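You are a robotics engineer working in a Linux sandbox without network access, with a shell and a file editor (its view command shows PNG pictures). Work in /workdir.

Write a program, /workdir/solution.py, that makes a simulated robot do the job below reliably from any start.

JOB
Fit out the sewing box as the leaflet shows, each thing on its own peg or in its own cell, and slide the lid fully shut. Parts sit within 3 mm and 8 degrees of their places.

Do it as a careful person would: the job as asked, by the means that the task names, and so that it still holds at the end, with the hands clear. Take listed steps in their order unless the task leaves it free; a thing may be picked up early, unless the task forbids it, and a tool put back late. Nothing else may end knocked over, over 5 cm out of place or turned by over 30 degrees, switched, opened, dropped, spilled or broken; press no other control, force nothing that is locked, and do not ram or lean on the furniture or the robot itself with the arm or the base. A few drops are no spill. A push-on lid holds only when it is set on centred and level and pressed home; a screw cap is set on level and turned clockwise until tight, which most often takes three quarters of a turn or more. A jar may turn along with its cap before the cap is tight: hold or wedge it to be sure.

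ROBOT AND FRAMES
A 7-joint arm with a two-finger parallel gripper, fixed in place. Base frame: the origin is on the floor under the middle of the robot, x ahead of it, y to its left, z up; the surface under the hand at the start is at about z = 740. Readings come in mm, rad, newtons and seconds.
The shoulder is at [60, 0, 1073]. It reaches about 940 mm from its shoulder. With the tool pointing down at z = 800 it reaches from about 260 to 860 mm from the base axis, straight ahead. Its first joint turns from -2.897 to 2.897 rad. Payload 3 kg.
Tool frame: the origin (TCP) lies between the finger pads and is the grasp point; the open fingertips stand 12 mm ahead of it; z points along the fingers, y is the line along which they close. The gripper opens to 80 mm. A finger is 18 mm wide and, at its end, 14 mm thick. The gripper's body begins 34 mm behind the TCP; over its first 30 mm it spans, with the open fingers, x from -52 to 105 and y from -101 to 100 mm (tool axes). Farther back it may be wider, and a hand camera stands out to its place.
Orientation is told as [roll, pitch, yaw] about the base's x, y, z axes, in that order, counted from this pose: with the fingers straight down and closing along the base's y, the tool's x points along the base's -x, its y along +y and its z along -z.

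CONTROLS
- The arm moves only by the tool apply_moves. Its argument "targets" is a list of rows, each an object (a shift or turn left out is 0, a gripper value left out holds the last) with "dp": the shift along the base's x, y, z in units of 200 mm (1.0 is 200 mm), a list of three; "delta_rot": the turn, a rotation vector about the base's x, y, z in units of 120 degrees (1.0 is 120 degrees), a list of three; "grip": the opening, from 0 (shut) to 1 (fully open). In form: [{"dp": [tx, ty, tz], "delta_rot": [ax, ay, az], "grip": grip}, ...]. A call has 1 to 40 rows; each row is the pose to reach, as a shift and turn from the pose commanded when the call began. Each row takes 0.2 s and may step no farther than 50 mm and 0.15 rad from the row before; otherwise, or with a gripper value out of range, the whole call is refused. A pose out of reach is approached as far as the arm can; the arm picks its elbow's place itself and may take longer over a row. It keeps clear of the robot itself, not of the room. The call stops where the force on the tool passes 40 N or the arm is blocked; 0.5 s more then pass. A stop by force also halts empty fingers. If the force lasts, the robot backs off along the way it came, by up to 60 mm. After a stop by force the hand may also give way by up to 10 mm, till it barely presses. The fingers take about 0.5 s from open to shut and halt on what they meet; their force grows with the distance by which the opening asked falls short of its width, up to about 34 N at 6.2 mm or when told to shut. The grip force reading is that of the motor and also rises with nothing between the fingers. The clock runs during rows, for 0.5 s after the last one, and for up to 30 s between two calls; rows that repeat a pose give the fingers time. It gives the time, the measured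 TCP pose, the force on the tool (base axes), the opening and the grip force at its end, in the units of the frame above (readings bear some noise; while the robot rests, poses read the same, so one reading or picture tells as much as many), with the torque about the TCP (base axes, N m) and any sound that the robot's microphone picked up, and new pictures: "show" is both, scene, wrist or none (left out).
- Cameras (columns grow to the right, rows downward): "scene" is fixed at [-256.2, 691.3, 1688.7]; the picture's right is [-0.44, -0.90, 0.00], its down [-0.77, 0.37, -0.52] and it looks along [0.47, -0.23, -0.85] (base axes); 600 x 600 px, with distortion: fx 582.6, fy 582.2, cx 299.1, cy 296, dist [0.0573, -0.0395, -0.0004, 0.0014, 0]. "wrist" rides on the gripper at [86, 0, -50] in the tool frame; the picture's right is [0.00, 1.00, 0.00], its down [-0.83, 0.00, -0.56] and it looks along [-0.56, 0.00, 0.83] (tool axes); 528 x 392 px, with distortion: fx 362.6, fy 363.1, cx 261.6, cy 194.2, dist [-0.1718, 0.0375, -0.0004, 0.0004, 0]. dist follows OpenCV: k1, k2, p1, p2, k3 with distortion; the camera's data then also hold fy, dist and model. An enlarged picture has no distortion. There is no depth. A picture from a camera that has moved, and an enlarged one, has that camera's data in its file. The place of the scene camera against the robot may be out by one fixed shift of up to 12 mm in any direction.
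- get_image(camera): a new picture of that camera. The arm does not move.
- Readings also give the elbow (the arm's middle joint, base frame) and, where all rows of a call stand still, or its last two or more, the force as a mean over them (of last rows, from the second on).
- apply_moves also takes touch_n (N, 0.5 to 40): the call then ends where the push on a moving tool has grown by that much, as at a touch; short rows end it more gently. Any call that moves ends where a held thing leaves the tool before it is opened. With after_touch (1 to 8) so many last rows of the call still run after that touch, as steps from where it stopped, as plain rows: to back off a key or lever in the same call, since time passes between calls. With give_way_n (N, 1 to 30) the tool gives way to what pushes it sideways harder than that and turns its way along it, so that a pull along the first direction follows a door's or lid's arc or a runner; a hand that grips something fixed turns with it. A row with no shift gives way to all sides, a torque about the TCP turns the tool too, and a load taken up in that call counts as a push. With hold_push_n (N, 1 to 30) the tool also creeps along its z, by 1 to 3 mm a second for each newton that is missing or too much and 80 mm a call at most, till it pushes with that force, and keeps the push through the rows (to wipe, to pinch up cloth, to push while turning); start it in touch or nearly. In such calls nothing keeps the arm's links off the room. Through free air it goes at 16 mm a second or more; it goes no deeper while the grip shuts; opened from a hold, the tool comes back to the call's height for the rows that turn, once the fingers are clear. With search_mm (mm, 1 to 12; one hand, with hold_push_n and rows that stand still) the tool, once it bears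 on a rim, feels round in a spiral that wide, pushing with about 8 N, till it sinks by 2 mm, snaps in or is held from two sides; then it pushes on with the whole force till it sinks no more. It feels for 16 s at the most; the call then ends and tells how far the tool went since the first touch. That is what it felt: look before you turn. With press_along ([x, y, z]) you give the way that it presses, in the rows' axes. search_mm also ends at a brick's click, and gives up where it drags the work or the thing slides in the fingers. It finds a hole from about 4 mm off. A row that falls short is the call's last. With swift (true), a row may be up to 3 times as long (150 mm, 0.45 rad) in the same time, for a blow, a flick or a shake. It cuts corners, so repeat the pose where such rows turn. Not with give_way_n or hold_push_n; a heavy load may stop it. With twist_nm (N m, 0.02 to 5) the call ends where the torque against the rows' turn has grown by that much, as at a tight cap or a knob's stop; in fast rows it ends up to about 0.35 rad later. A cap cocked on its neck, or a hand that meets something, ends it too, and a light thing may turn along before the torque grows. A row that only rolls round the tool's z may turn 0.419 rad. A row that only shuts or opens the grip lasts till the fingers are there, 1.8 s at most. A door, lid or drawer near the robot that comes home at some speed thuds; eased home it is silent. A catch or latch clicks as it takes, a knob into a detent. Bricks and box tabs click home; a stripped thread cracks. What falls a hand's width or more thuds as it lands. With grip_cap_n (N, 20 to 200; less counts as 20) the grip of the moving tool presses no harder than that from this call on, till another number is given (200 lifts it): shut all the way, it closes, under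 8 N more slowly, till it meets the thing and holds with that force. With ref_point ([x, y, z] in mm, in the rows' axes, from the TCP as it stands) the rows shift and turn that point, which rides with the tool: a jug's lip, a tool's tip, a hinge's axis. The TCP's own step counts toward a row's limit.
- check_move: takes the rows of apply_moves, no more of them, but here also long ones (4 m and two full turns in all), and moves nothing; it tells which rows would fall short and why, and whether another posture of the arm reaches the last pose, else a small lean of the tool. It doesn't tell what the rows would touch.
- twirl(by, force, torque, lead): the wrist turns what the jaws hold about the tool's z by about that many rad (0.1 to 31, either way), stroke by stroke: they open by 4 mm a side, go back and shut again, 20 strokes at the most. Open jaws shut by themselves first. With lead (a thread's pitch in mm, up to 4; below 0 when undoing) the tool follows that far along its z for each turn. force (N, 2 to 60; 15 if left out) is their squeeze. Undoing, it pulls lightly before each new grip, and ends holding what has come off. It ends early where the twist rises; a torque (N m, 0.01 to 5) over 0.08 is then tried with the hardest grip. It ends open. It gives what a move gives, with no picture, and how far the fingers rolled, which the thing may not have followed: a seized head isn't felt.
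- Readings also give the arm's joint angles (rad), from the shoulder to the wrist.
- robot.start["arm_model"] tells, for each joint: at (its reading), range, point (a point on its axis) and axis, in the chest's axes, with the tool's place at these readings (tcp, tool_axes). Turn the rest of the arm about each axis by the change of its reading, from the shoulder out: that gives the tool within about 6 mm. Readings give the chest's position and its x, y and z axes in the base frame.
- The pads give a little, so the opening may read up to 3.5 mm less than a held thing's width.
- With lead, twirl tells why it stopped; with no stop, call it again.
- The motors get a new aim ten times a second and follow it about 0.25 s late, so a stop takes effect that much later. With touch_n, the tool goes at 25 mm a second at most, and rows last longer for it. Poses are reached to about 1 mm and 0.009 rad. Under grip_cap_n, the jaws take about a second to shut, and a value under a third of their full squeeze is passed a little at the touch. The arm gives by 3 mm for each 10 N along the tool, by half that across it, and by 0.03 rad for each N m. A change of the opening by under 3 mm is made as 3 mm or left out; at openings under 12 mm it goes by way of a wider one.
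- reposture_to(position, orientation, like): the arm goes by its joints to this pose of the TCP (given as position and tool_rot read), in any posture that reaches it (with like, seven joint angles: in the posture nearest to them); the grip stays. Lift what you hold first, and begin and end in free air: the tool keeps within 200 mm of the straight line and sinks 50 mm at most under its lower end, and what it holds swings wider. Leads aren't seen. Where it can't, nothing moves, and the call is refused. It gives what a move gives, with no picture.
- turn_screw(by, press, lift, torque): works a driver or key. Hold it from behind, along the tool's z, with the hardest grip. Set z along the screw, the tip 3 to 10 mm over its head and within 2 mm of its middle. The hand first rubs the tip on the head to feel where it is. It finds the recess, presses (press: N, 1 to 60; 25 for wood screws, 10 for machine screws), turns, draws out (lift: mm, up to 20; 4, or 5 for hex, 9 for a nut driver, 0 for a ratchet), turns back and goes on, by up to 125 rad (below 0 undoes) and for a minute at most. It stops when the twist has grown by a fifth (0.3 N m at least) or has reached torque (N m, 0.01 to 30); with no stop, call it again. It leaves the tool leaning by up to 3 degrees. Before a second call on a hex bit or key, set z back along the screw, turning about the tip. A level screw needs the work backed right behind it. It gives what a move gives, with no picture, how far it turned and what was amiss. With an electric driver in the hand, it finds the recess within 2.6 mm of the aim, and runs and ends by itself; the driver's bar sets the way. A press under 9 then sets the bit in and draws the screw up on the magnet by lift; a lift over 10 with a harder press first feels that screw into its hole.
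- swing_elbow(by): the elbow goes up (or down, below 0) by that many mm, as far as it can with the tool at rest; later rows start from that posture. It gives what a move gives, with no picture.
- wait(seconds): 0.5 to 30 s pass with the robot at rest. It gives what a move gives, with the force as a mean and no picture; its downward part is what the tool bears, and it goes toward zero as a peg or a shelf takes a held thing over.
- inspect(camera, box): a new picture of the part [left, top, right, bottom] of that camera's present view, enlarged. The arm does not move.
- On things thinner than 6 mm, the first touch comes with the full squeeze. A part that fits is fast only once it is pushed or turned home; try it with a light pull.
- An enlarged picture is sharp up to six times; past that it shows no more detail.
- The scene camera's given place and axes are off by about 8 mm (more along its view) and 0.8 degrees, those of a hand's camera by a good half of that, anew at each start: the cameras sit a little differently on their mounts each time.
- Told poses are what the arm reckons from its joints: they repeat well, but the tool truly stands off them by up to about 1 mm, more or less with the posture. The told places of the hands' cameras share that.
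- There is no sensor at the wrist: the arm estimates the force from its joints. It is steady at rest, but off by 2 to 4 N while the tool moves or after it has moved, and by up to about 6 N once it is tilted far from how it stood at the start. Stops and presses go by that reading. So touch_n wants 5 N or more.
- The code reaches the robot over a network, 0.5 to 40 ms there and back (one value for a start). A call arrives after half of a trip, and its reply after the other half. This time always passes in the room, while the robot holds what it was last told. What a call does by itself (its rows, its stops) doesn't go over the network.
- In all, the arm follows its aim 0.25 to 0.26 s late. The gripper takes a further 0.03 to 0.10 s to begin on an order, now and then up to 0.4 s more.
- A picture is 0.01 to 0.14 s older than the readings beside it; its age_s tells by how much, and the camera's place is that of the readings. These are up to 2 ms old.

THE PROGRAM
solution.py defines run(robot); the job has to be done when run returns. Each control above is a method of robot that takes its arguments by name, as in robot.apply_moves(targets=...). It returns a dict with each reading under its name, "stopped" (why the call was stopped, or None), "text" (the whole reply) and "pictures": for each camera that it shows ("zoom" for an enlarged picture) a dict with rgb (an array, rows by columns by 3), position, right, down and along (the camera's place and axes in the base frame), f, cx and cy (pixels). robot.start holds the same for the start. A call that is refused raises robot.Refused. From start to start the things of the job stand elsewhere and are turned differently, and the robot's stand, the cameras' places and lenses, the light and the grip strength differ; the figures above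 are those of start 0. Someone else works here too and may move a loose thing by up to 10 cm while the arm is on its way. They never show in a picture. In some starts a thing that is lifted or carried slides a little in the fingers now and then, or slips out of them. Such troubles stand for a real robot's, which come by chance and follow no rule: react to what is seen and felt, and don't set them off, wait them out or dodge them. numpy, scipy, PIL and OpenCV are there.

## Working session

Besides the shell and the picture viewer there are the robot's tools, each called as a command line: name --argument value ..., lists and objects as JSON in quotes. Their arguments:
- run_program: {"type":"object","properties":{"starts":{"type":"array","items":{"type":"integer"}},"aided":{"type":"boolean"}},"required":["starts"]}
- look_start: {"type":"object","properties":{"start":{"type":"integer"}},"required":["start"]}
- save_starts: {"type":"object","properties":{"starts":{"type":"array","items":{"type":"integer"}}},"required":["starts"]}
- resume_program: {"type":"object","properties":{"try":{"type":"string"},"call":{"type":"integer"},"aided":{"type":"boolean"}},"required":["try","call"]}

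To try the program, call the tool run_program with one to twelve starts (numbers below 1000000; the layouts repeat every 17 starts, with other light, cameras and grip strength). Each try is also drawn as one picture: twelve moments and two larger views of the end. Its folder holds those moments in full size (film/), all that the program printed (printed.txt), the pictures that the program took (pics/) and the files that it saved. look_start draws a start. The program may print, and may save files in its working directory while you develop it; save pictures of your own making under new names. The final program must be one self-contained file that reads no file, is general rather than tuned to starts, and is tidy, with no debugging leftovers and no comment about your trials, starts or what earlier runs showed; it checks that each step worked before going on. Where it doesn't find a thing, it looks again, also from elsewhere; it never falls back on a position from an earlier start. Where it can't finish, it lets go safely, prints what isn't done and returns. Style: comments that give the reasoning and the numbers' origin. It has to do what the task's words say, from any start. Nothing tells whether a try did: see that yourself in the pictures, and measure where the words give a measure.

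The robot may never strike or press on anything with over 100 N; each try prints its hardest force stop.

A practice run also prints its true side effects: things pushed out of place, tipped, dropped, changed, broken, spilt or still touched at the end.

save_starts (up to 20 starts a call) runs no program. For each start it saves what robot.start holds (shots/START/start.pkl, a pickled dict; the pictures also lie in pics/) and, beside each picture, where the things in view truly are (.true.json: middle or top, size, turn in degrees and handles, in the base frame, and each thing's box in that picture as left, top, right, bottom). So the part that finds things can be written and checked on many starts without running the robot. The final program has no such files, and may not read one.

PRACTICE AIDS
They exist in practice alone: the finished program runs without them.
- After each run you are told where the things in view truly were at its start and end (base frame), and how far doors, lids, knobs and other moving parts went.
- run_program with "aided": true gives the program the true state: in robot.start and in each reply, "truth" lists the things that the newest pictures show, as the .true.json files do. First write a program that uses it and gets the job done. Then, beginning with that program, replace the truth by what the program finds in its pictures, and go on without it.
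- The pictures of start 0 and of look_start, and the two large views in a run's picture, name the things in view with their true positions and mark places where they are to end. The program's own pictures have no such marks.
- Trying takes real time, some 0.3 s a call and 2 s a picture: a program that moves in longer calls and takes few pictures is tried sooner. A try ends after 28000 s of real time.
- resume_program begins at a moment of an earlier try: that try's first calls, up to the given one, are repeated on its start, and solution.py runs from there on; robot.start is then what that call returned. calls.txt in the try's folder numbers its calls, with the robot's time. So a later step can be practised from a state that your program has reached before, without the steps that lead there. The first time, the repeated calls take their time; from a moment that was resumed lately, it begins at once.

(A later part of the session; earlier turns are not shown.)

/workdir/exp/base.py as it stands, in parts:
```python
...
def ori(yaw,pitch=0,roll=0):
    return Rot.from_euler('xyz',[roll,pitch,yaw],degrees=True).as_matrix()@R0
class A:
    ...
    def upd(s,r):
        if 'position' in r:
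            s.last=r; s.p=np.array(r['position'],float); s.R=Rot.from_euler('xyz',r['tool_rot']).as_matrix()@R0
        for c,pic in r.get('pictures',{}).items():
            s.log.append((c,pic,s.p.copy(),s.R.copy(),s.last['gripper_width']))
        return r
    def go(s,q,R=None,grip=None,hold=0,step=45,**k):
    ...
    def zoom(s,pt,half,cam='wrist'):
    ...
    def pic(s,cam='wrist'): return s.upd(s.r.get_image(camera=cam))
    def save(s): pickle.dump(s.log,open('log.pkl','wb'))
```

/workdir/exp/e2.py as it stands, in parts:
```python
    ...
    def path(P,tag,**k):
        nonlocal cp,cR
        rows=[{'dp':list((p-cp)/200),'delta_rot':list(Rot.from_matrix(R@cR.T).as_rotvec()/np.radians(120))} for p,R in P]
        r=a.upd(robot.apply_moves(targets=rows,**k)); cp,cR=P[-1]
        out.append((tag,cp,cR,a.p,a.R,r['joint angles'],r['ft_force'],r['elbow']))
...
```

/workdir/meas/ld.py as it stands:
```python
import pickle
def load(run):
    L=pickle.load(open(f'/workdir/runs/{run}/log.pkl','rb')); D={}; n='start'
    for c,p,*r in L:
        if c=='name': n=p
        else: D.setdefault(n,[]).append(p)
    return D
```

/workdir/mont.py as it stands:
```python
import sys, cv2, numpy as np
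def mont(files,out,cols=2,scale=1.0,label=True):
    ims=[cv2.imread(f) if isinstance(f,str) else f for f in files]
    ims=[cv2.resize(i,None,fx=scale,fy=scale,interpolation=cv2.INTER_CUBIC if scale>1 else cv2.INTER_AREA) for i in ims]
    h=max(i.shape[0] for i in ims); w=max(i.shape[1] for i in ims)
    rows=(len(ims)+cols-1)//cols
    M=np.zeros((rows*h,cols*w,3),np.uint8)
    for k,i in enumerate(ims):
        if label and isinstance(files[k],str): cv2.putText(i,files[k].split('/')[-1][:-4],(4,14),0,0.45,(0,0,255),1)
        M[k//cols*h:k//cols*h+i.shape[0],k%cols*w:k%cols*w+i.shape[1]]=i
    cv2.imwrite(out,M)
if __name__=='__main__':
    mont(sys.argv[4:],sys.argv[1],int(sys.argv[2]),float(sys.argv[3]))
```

View /workdir/v/a.png

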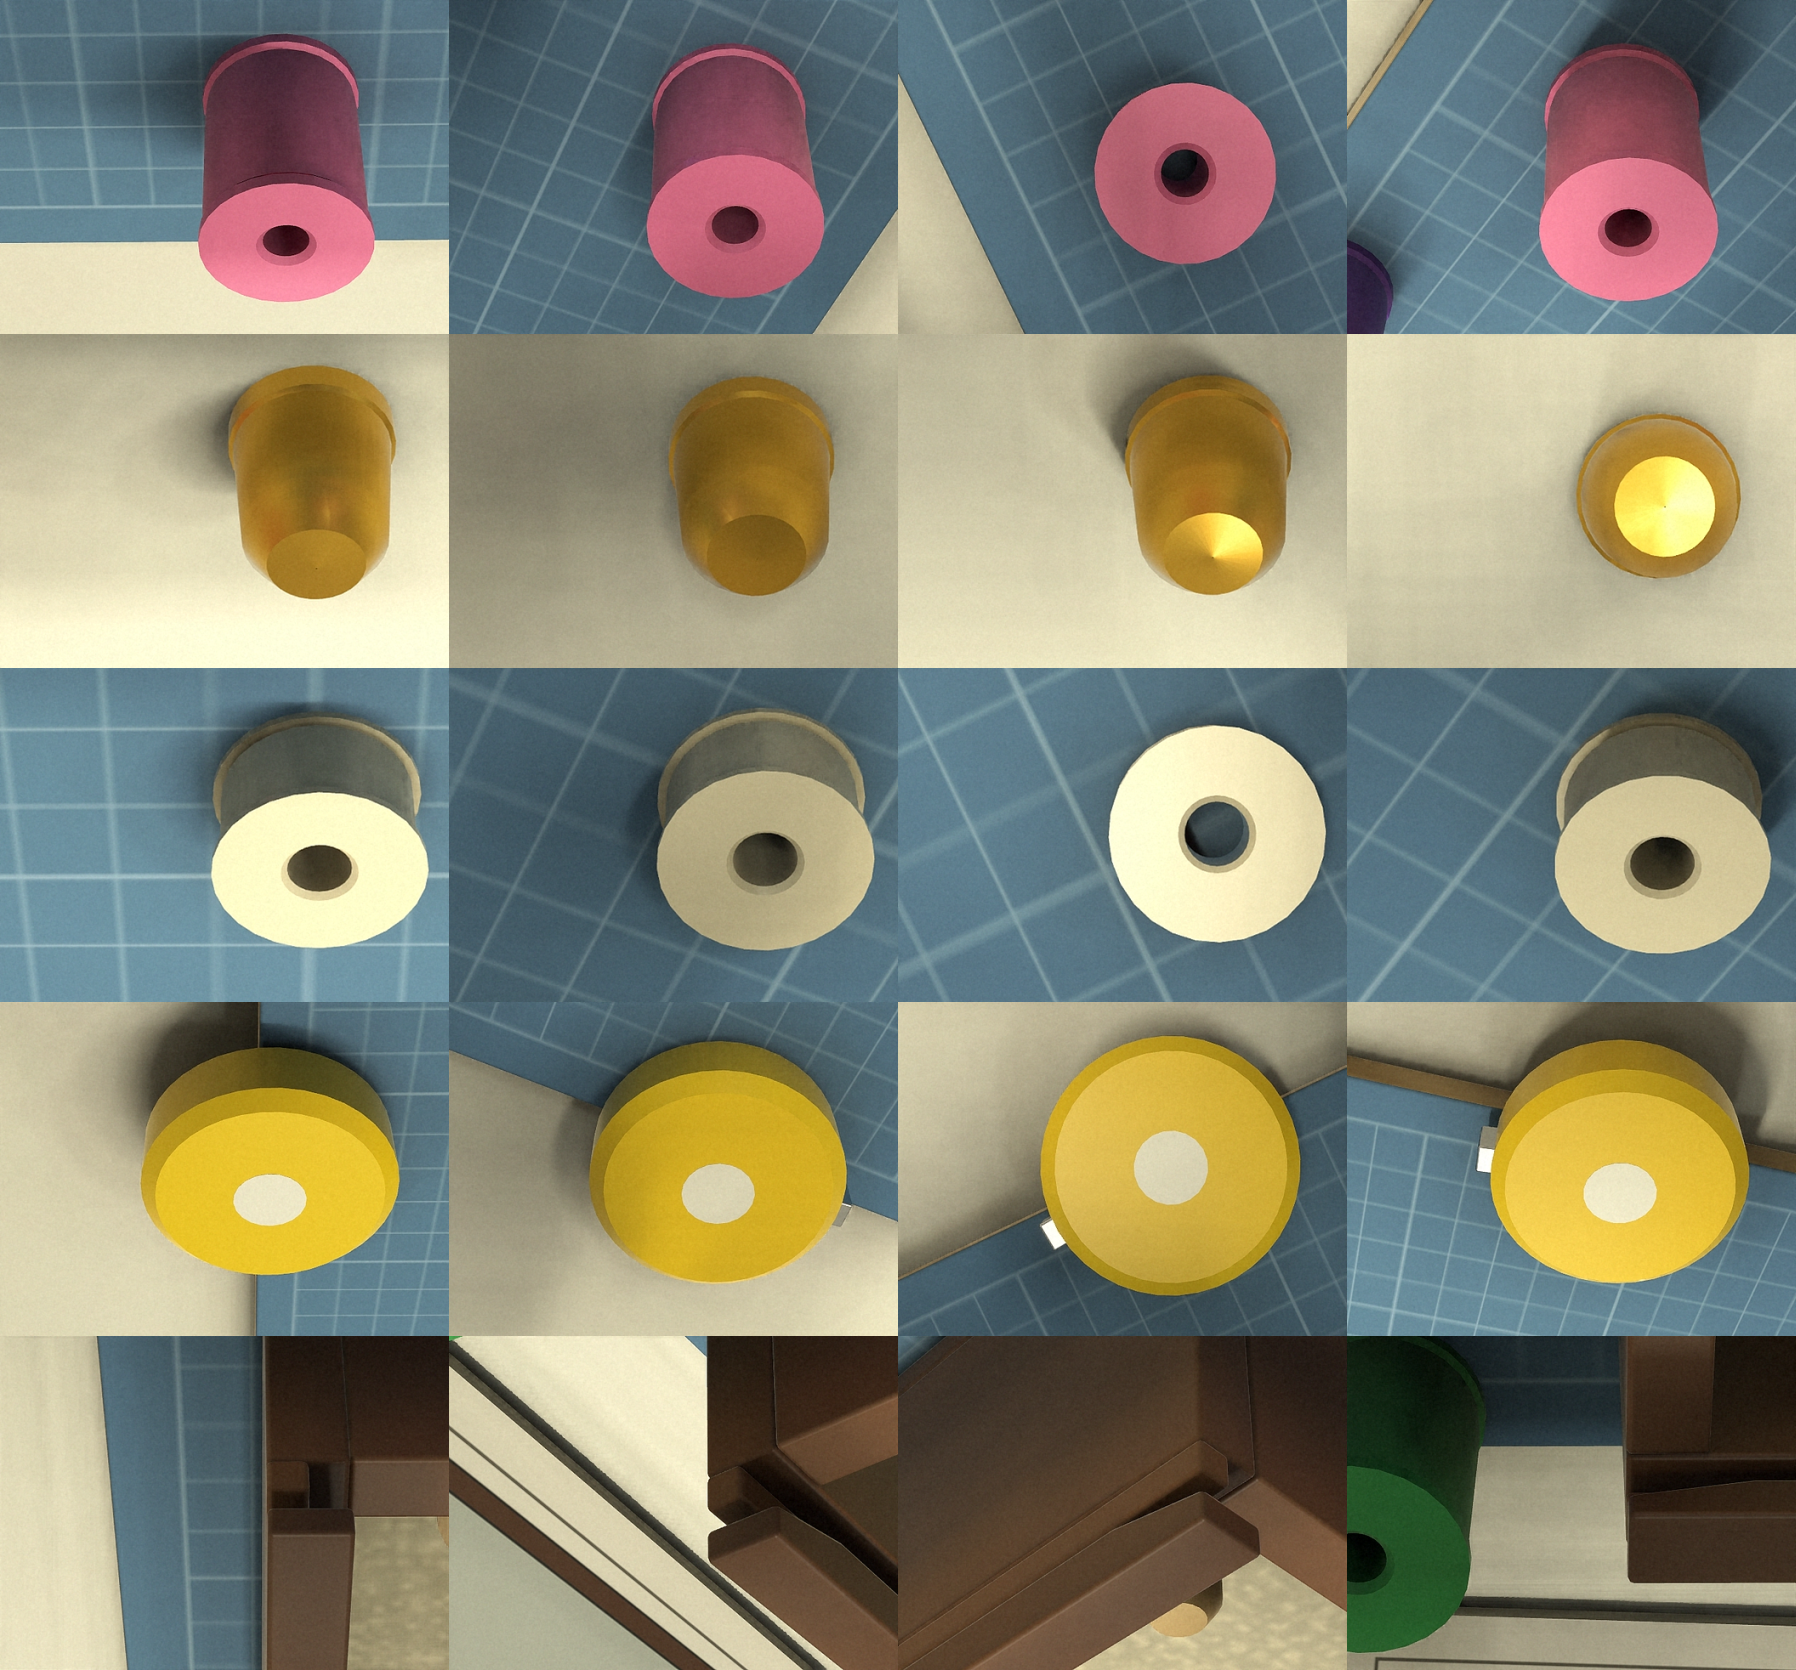

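View /workdir/v/b.png

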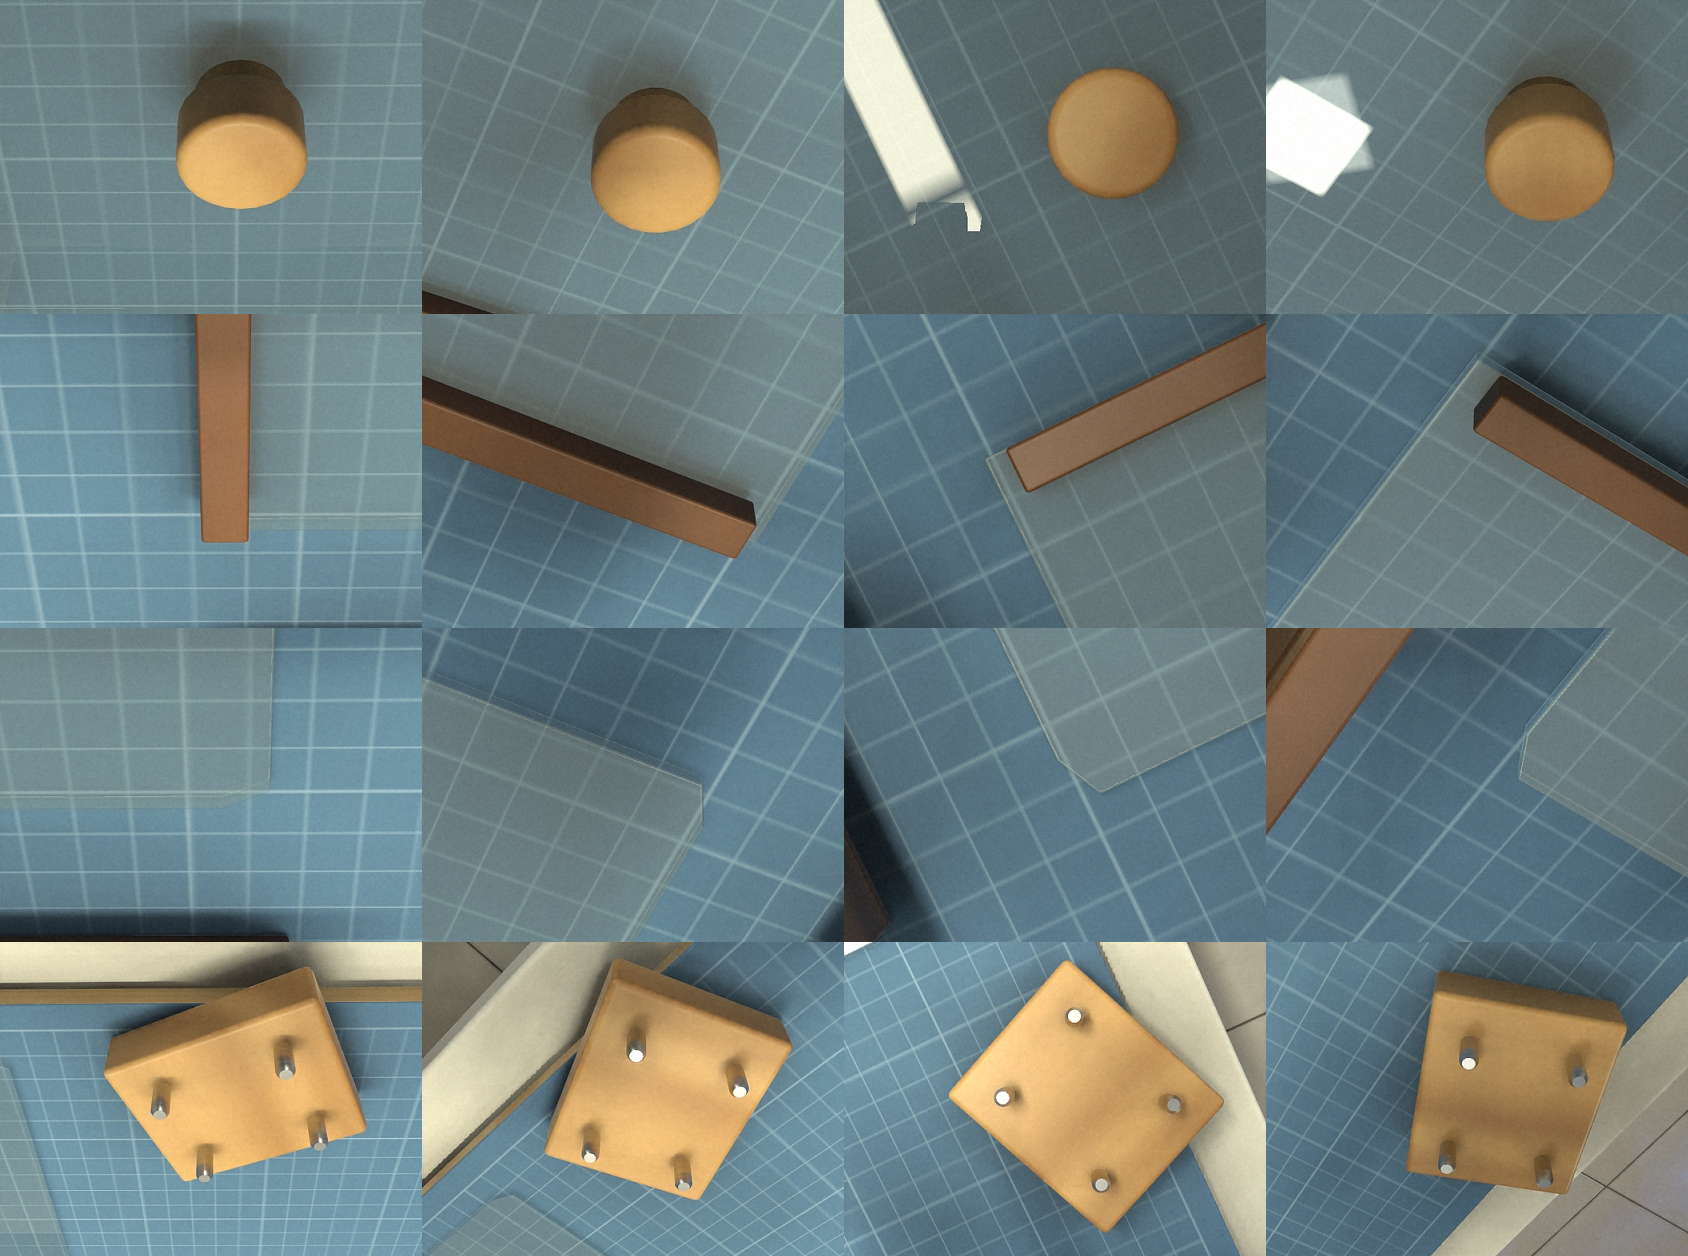

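View /workdir/v/c.png

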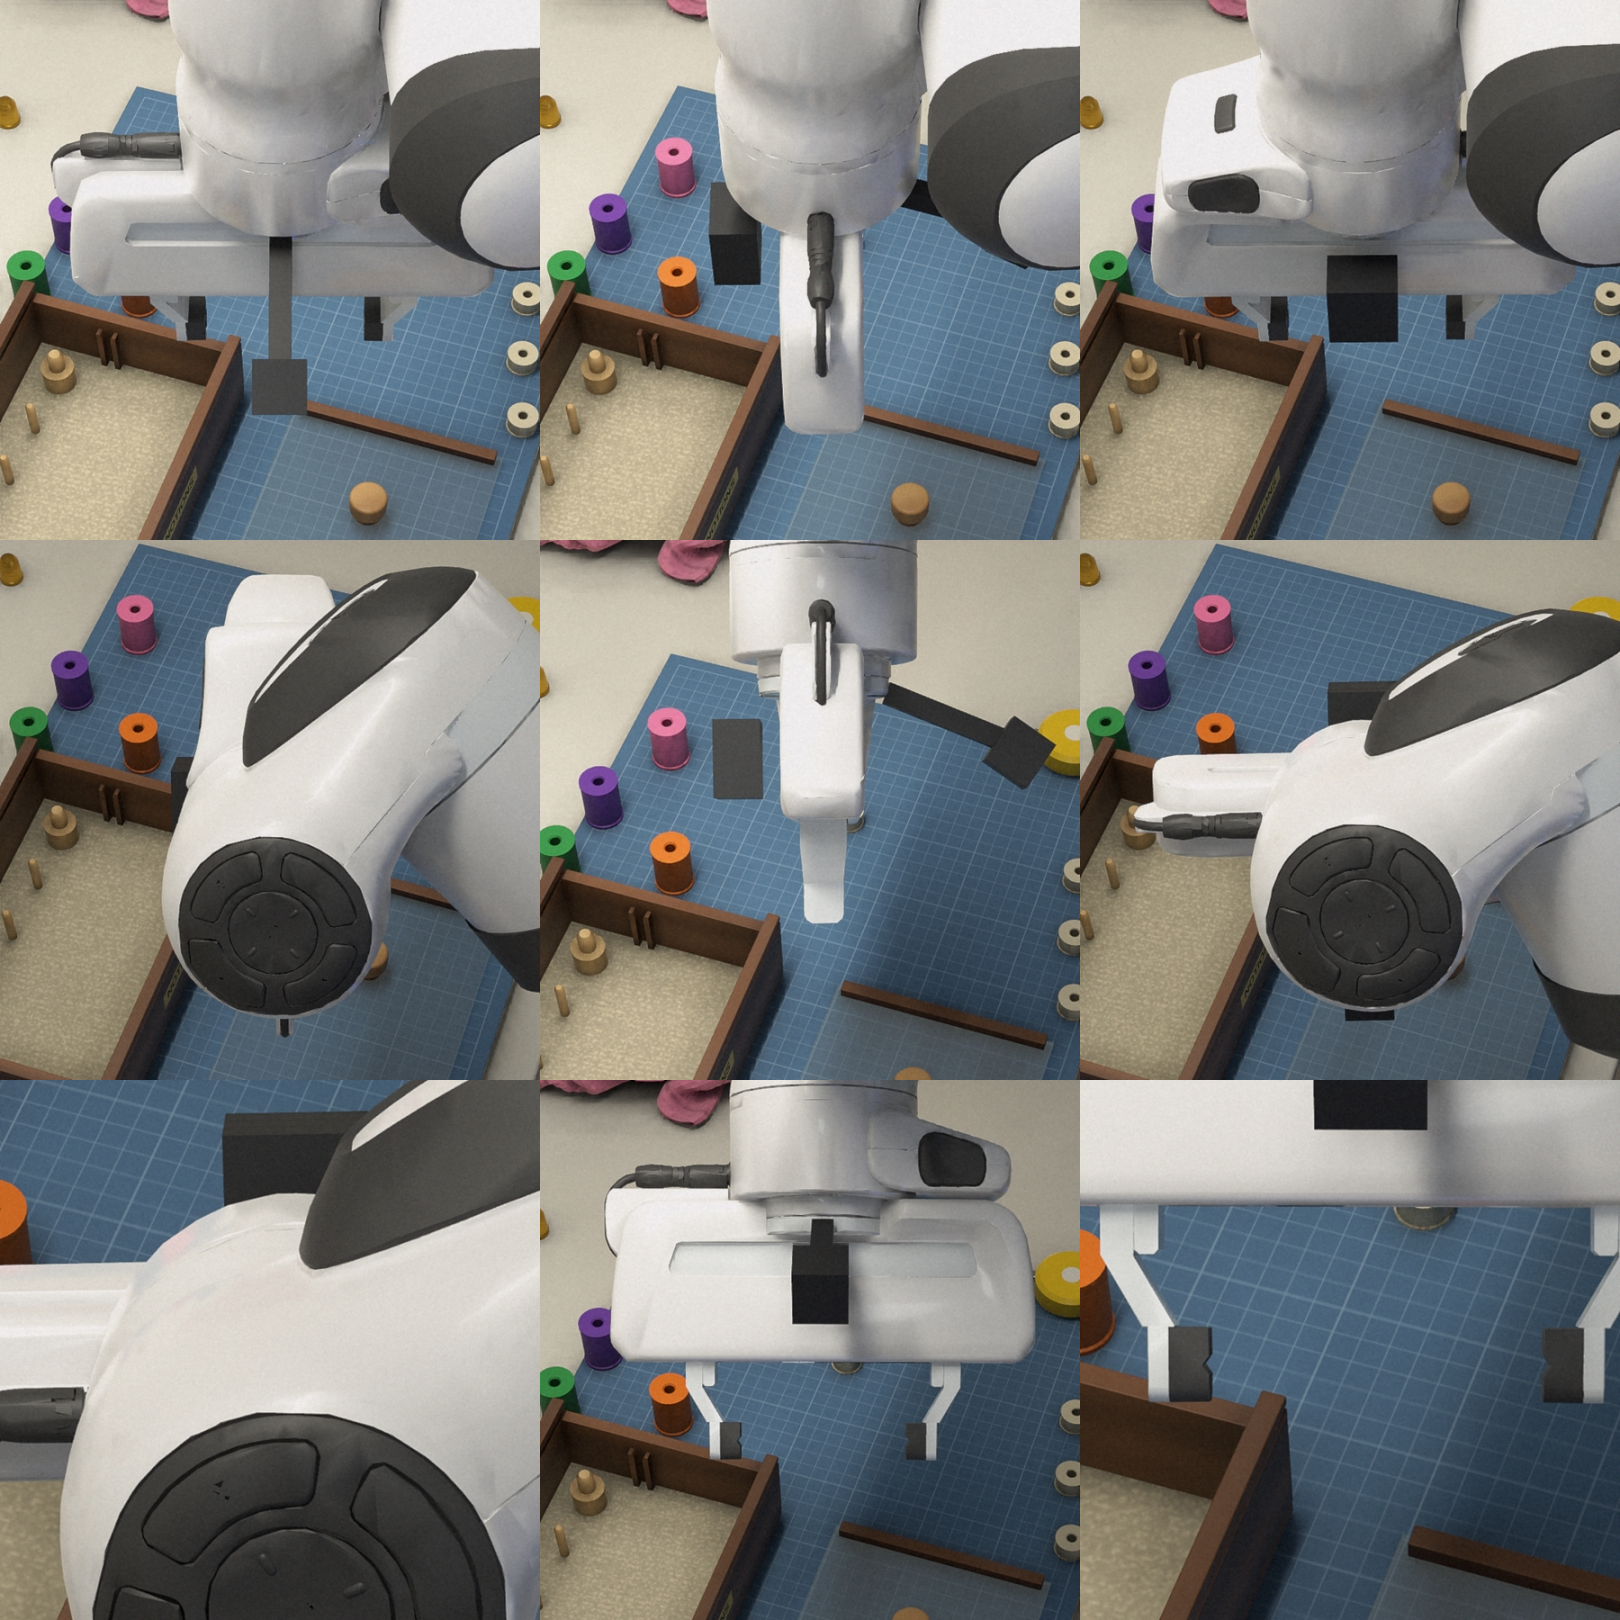

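```bash
cd /workdir; cat >> exp/base.py <<'EOF'
    def fly(s,p,yaw,pitch=0,roll=0,**k):
        """yaw is unwrapped by the caller; s.ypr holds the last"""
        y0=np.array(getattr(s,'ypr',(0,0,0)),float); y1=np.array([yaw,pitch,roll],float); p=np.array(p,float)
        n=int(max(np.linalg.norm(p-s.p)/45,np.abs(y1-y0).sum()/7))+1; p0=s.p.copy()
        for a in range(0,n,36):
            rows=[]
            for i in range(a+1,min(n,a+36)+1):
                R=ori(*(y0+(y1-y0)*i/n)); q=p0+(p-p0)*i/n
                rows.append({'dp':list((q-s.p)/200),'delta_rot':list(Rot.from_matrix(R@s.R.T).as_rotvec()/np.radians(120))})
            r=s.upd(s.r.apply_moves(targets=rows,**k))
        s.ypr=y1; s.err=np.round(s.p-p,1)
        return r
EOF
cat > exp/e4.py <<'EOF'
def run(robot):
    a=A(robot)
    c=np.array([651,50,0.]); u=np.array([0,-1.,0]); v=np.array([1.,0,0])
    B=lambda x,y,z:c+u*x+v*y+[0,0,z]
    def around(name,pt,half,views,d=190):
        a.log.append(('name',name,0,0,0))
        for yaw,pitch in views:
            if a.p[2]<930: a.go(a.p*[1,1,0]+[0,0,930])
            R=ori(yaw,pitch); tp=np.array(pt)-R@np.array([-.5623,0,.827])*d-R@np.array([85.5,0,-50])
            a.fly([tp[0],tp[1],max(930,tp[2])],yaw,pitch)
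            r=a.fly(tp,yaw,pitch)
            if half: a.zoom(pt,half)
            else: a.pic()
            if r['stopped'] or np.abs(a.err).max()>2: print(name,yaw,pitch,r['stopped'],a.err)
    a.fly(B(0,-150,1000),0)
    around('box',B(0,0,780),0,[(0,0),(0,25),(-70,0),(90,10),(135,30),(180,34)],270)
    around('cushion',B(-280,-179,767),50,[(0,-15),(-50,0),(110,30),(150,0)])
    around('short',B(-200,-38,772),62,[(0,-10),(-50,0),(90,-15),(110,30),(180,0)])
    around('rack',B(-250,-38,762),105,[(0,0),(-50,0),(90,0),(180,30)],240)
    around('long',B(-283,39,766),130,[(0,0),(180,0),(90,0),(180,30)],220)
    around('longc',B(-283+36,39,766),35,[(0,-10),(180,-10),(180,30),(120,0)],190)
    around('longe',B(-283+100,39,766),35,[(0,-10),(180,-10),(90,0)],190)
    a.log.append(('name','leaflet',0,0,0))
    a.fly(a.p*[1,1,0]+[0,0,1000],90)
    a.fly(B(0,-30,1030),0,-25); a.pic()
    a.fly(B(80,-30,1030),0,-25); a.pic()
    for b in [(176,131,352,261),(88,131,264,261),(88,200,264,330),(176,200,352,330),(264,200,440,330)]: a.upd(robot.inspect(camera='wrist',box=list(b)))
    a.fly(B(-80,-30,1030),0,-25); a.pic()
    def probe(pt,yaw,pitch,roll,z0,z1,g=30):
        a.fly(B(*pt,900),yaw,pitch,roll); a.go(B(*pt,z0),ori(yaw,pitch,roll),grip=g)
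        r=a.go(B(*pt,z1),ori(yaw,pitch,roll),step=1.2,touch_n=5)
        print('probe',yaw,pitch,roll,'z',a.p[2],r['stopped'],r['ft_force'],r['ft_torque'],r['joint angles'],r['gripper_width'])
        a.go(B(*pt,900),ori(yaw,pitch,roll))
    probe((250,-50),0,0,0,775,750)
    probe((250,-50),0,0,0,775,750,0)
    for pitch in (20,40,50,60): probe((250,-50),-90,pitch,0,790,750)
    for pitch in (-20,-30,-40): probe((230,-50),90,pitch,0,790,750)
    for roll in (15,25,35): probe((250,-50),0,0,roll,795,750,10)
    a.fly(B(140,-30,900),0)
    a.go(B(145,-30,790),ori(0),grip=0)
    r=a.go(B(127,-30,790),ori(0),step=1,touch_n=8); print('push',r['text'])
    a.go(B(145,-30,790),ori(0)); a.go(B(145,-30,900),ori(0),show='both')
    a.save()
EOF
cat exp/base.py exp/e4.py > solution.py
```

```text
(no output)
```

run_program --starts '[15]'

```text
start 15: the program ran to its end; ended at 301 s after 180 calls; force stops 0; side effects: none; picture: runs/009_start15/film.png
truly, at the start (base frame, mm): walnut sewing box middle [651.0, 50.0, 778.0], turned -90.0 degrees; long divider middle [690.0, 333.0, 766.0], turned 92.0 degrees; short divider middle [613.0, 300.0, 772.0], turned 0.0 degrees; short divider middle [613.0, 250.0, 772.0], turned 0.0 degrees; pink silk reel middle [712.0, -107.0, 766.0], turned 49.0 degrees; orange silk reel middle [774.0, -33.0, 757.0], turned -168.0 degrees; green silk reel middle [776.0, -153.0, 757.0], turned -105.0 degrees; purple silk reel middle [850.0, -238.0, 757.0], turned 136.0 degrees; brass thimble middle [735.0, -233.0, 759.0], turned 36.0 degrees; bobbin block middle [410.0, 244.0, 763.0], turned -47.0 degrees; cream bobbin middle [462.0, -241.0, 755.0], turned 95.0 degrees; cream bobbin middle [499.0, -199.0, 755.0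], turned 17.0 degrees; cream bobbin middle [426.0, -216.0, 755.0], turned -80.0 degrees; cream bobbin middle [458.0, -295.0, 755.0], turned -132.0 degrees; red pincushion middle [472.0, 330.0, 767.0], turned 7.0 degrees; round tape measure middle [380.0, -321.0, 755.0], turned -57.0 degrees
truly, at the end (base frame, mm): walnut sewing box middle [651.0, 53.0, 778.0], turned -90.0 degrees; short divider middle [613.0, 250.0, 772.0], turned 0.0 degrees; pink silk reel middle [712.0, -107.0, 766.0], turned 49.0 degrees; orange silk reel middle [774.0, -33.0, 757.0], turned -168.0 degrees; green silk reel middle [776.0, -153.0, 757.0], turned -105.0 degrees; purple silk reel middle [850.0, -238.0, 757.0], turned 136.0 degrees; brass thimble middle [735.0, -233.0, 759.0], turned 36.0 degrees; cream bobbin middle [462.0, -241.0, 755.0], turned 95.0 degrees; cream bobbin middle [499.0, -199.0, 755.0], turned 17.0 degrees; cream bobbin middle [426.0, -216.0, 755.0], turned -80.0 degrees; cream bobbin middle [458.0, -295.0, 755.0], turned -132.0 degrees; round tape measure middle [380.0, -321.0, 755.0], turned -58.0 degrees; clear sliding lid middle [473.0, 63.0, 760.0], turned 95.0 degrees; blue project board middle [563.0, 50.0, 744.0], turned -90.0 degrees; sewing box leaflet middle [904.0, 20.0, 873.0], turned -90.0 degrees; divider holder middle [613.0, 300.0, 758.0], turned -90.0 degrees
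, -0.03, 0.14] [-0.567, 0.859, 0.007, 1.656, 0.742, 1.285, 0.548] 29.9
probe -90 60 0 z 771.7 stopped in row 18: the force on the tool changed by as much as was asked; the commanded pose now lies on the row's line, as far along as the tool got [2.4, 1.5, 2.0] [-0.29, -0.17, 0.26] [-0.621, 0.93, 0.024, 1.559, 0.782, 1.459, 0.538] 29.9
probe 90 -20 0 z 763.7 stopped in row 25: the force on the tool changed by as much as was asked; the commanded pose now lies on the row's line, as far along as the tool got [1.9, -0.6, 1.4] [0.23, 0.31, 0.02] [-0.763, 0.691, 0.379, 2.004, 0.12, 0.637, -2.121] 29.9
probe 90 -30 0 z 764.2 stopped in row 25: the force on the tool changed by as much as was asked; the commanded pose now lies on the row's line, as far along as the tool got [0.4, -0.8, 1.5] [0.02, -0.18, 0.16] [-0.838, 0.747, 0.422, 1.927, 0.253, 0.784, -2.255] 29.9
probe 90 -40 0 z 772.7 stopped in row 17: the force on the tool changed by as much as was asked; the commanded pose now lies on the row's line, as far along as the tool got [0.2, 1.0, 1.7] [-0.22, -0.25, -0.07] [-0.897, 0.796, 0.452, 1.848, 0.342, 0.944, -2.337] 29.9
probe 0 0 15 z 766.0 stopped in row 28: the force on the tool changed by as much as was asked; the commanded pose now lies on the row's line, as far along as the tool got [0.6, 0.3, 2.1] [0.09, 0.13, 0.0] [-0.552, 0.648, 0.159, 2.0, 0.239, 0.62, -0.62] 9.9
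probe 0 0 25 z 768.7 stopped in row 25: the force on the tool changed by as much as was asked; the commanded pose now lies on the row's line, as far along as the tool got [0.4, 1.6, 1.7] [-0.15, -0.02, 0.03] [-0.616, 0.686, 0.185, 1.92, 0.384, 0.787, -0.763] 9.9
probe 0 0 35 z 774.2 stopped in row 20: the force on the tool changed by as much as was asked; the commanded pose now lies on the row's line, as far along as the tool got [1.6, 0.9, 2.4] [-0.17, 0.02, 0.29] [-0.67, 0.728, 0.201, 1.841, 0.485, 0.953, -0.853] 9.9
push clock: 299.1
position: [622.2, -79.9, 791.1]
tool_rot: [0.003, -0.005, -0.002]
ft_force: [-0.5, -2.3, 2.0]
ft_torque: [0.19, -0.13, 0.08]
gripper_width: 0.0
grip_force: 32.4
joint angles: [-0.23, 0.536, 0.08, 2.138, -0.082, 0.468, -0.084]
elbow: [288.0, -46.0, 1303.0]
joints allow a turn about the tool's z of: [2.793, -4.189]
chest position: [0.0, 0.0, 1073.2]
chest axes: [[1.0, 0.0, 0.0], [0.0, 1.0, 0.0], [0.0, 0.0, 1.0]]
stopped in row 18: the force on the tool changed by as much as was asked; the commanded pose now lies on the row's line, as far along as the tool got
```

```bash
cd /workdir; sed 's/stopped in row [0-9]*: the force.*tool got/T/' runs/009_start15/printed.txt | cut -c1-110 | head -24; python3 -c "
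import sys; sys.path.insert(0,'meas')
from ld import load
from mont import mont
D=load('009_start15')
g=lambda n:[p['rgb'][:,:,::-1].copy() for p in D[n]]
mont(g('cushion')[:3]+g('short')[:4]+g('rack')[:1]+g('long')[:1]+g('longc')+g('longe'),'v/a.png',4,.85)
mont([i[::-1,::-1] for i in g('leaflet')[1:7]],'v/b.png',3,1.1)
"
```

```text
probe 0 0 0 z 761.7 T [0.2, -1.4, 2.2] [0.17, 0.13, 0.11] [-0.421, 0.623, 0.061, 2.082, -0.084, 0.438, -0.297]
probe 0 0 0 z 761.7 T [-0.6, 0.3, 2.0] [0.1, 0.06, 0.01] [-0.415, 0.625, 0.054, 2.08, -0.073, 0.438, -0.305] 0
probe -90 20 0 z 763.9 T [1.0, -0.2, 1.6] [-0.05, -0.06, 0.16] [-0.389, 0.667, -0.026, 1.944, 0.504, 0.745, 0.
probe -90 40 0 z 764.4 T [2.6, -0.3, 1.7] [-0.16, 0.06, 0.15] [-0.51, 0.777, -0.005, 1.765, 0.684, 1.101, 0.58
probe -90 50 0 z 764.0 T [2.0, 0.1, 2.0] [-0.31, -0.03, 0.14] [-0.567, 0.859, 0.007, 1.656, 0.742, 1.285, 0.54
probe -90 60 0 z 771.7 T [2.4, 1.5, 2.0] [-0.29, -0.17, 0.26] [-0.621, 0.93, 0.024, 1.559, 0.782, 1.459, 0.538
probe 90 -20 0 z 763.7 T [1.9, -0.6, 1.4] [0.23, 0.31, 0.02] [-0.763, 0.691, 0.379, 2.004, 0.12, 0.637, -2.121
probe 90 -30 0 z 764.2 T [0.4, -0.8, 1.5] [0.02, -0.18, 0.16] [-0.838, 0.747, 0.422, 1.927, 0.253, 0.784, -2.2
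probe 90 -40 0 z 772.7 T [0.2, 1.0, 1.7] [-0.22, -0.25, -0.07] [-0.897, 0.796, 0.452, 1.848, 0.342, 0.944, -2.
probe 0 0 15 z 766.0 T [0.6, 0.3, 2.1] [0.09, 0.13, 0.0] [-0.552, 0.648, 0.159, 2.0, 0.239, 0.62, -0.62] 9.9
probe 0 0 25 z 768.7 T [0.4, 1.6, 1.7] [-0.15, -0.02, 0.03] [-0.616, 0.686, 0.185, 1.92, 0.384, 0.787, -0.763]
probe 0 0 35 z 774.2 T [1.6, 0.9, 2.4] [-0.17, 0.02, 0.29] [-0.67, 0.728, 0.201, 1.841, 0.485, 0.953, -0.853] 
push clock: 299.1
position: [622.2, -79.9, 791.1]
tool_rot: [0.003, -0.005, -0.002]
ft_force: [-0.5, -2.3, 2.0]
ft_torque: [0.19, -0.13, 0.08]
gripper_width: 0.0
grip_force: 32.4
joint angles: [-0.23, 0.536, 0.08, 2.138, -0.082, 0.468, -0.084]
elbow: [288.0, -46.0, 1303.0]
joints allow a turn about the tool's z of: [2.793, -4.189]
chest position: [0.0, 0.0, 1073.2]
chest axes: [[1.0, 0.0, 0.0], [0.0, 1.0, 0.0], [0.0, 0.0, 1.0]]
```

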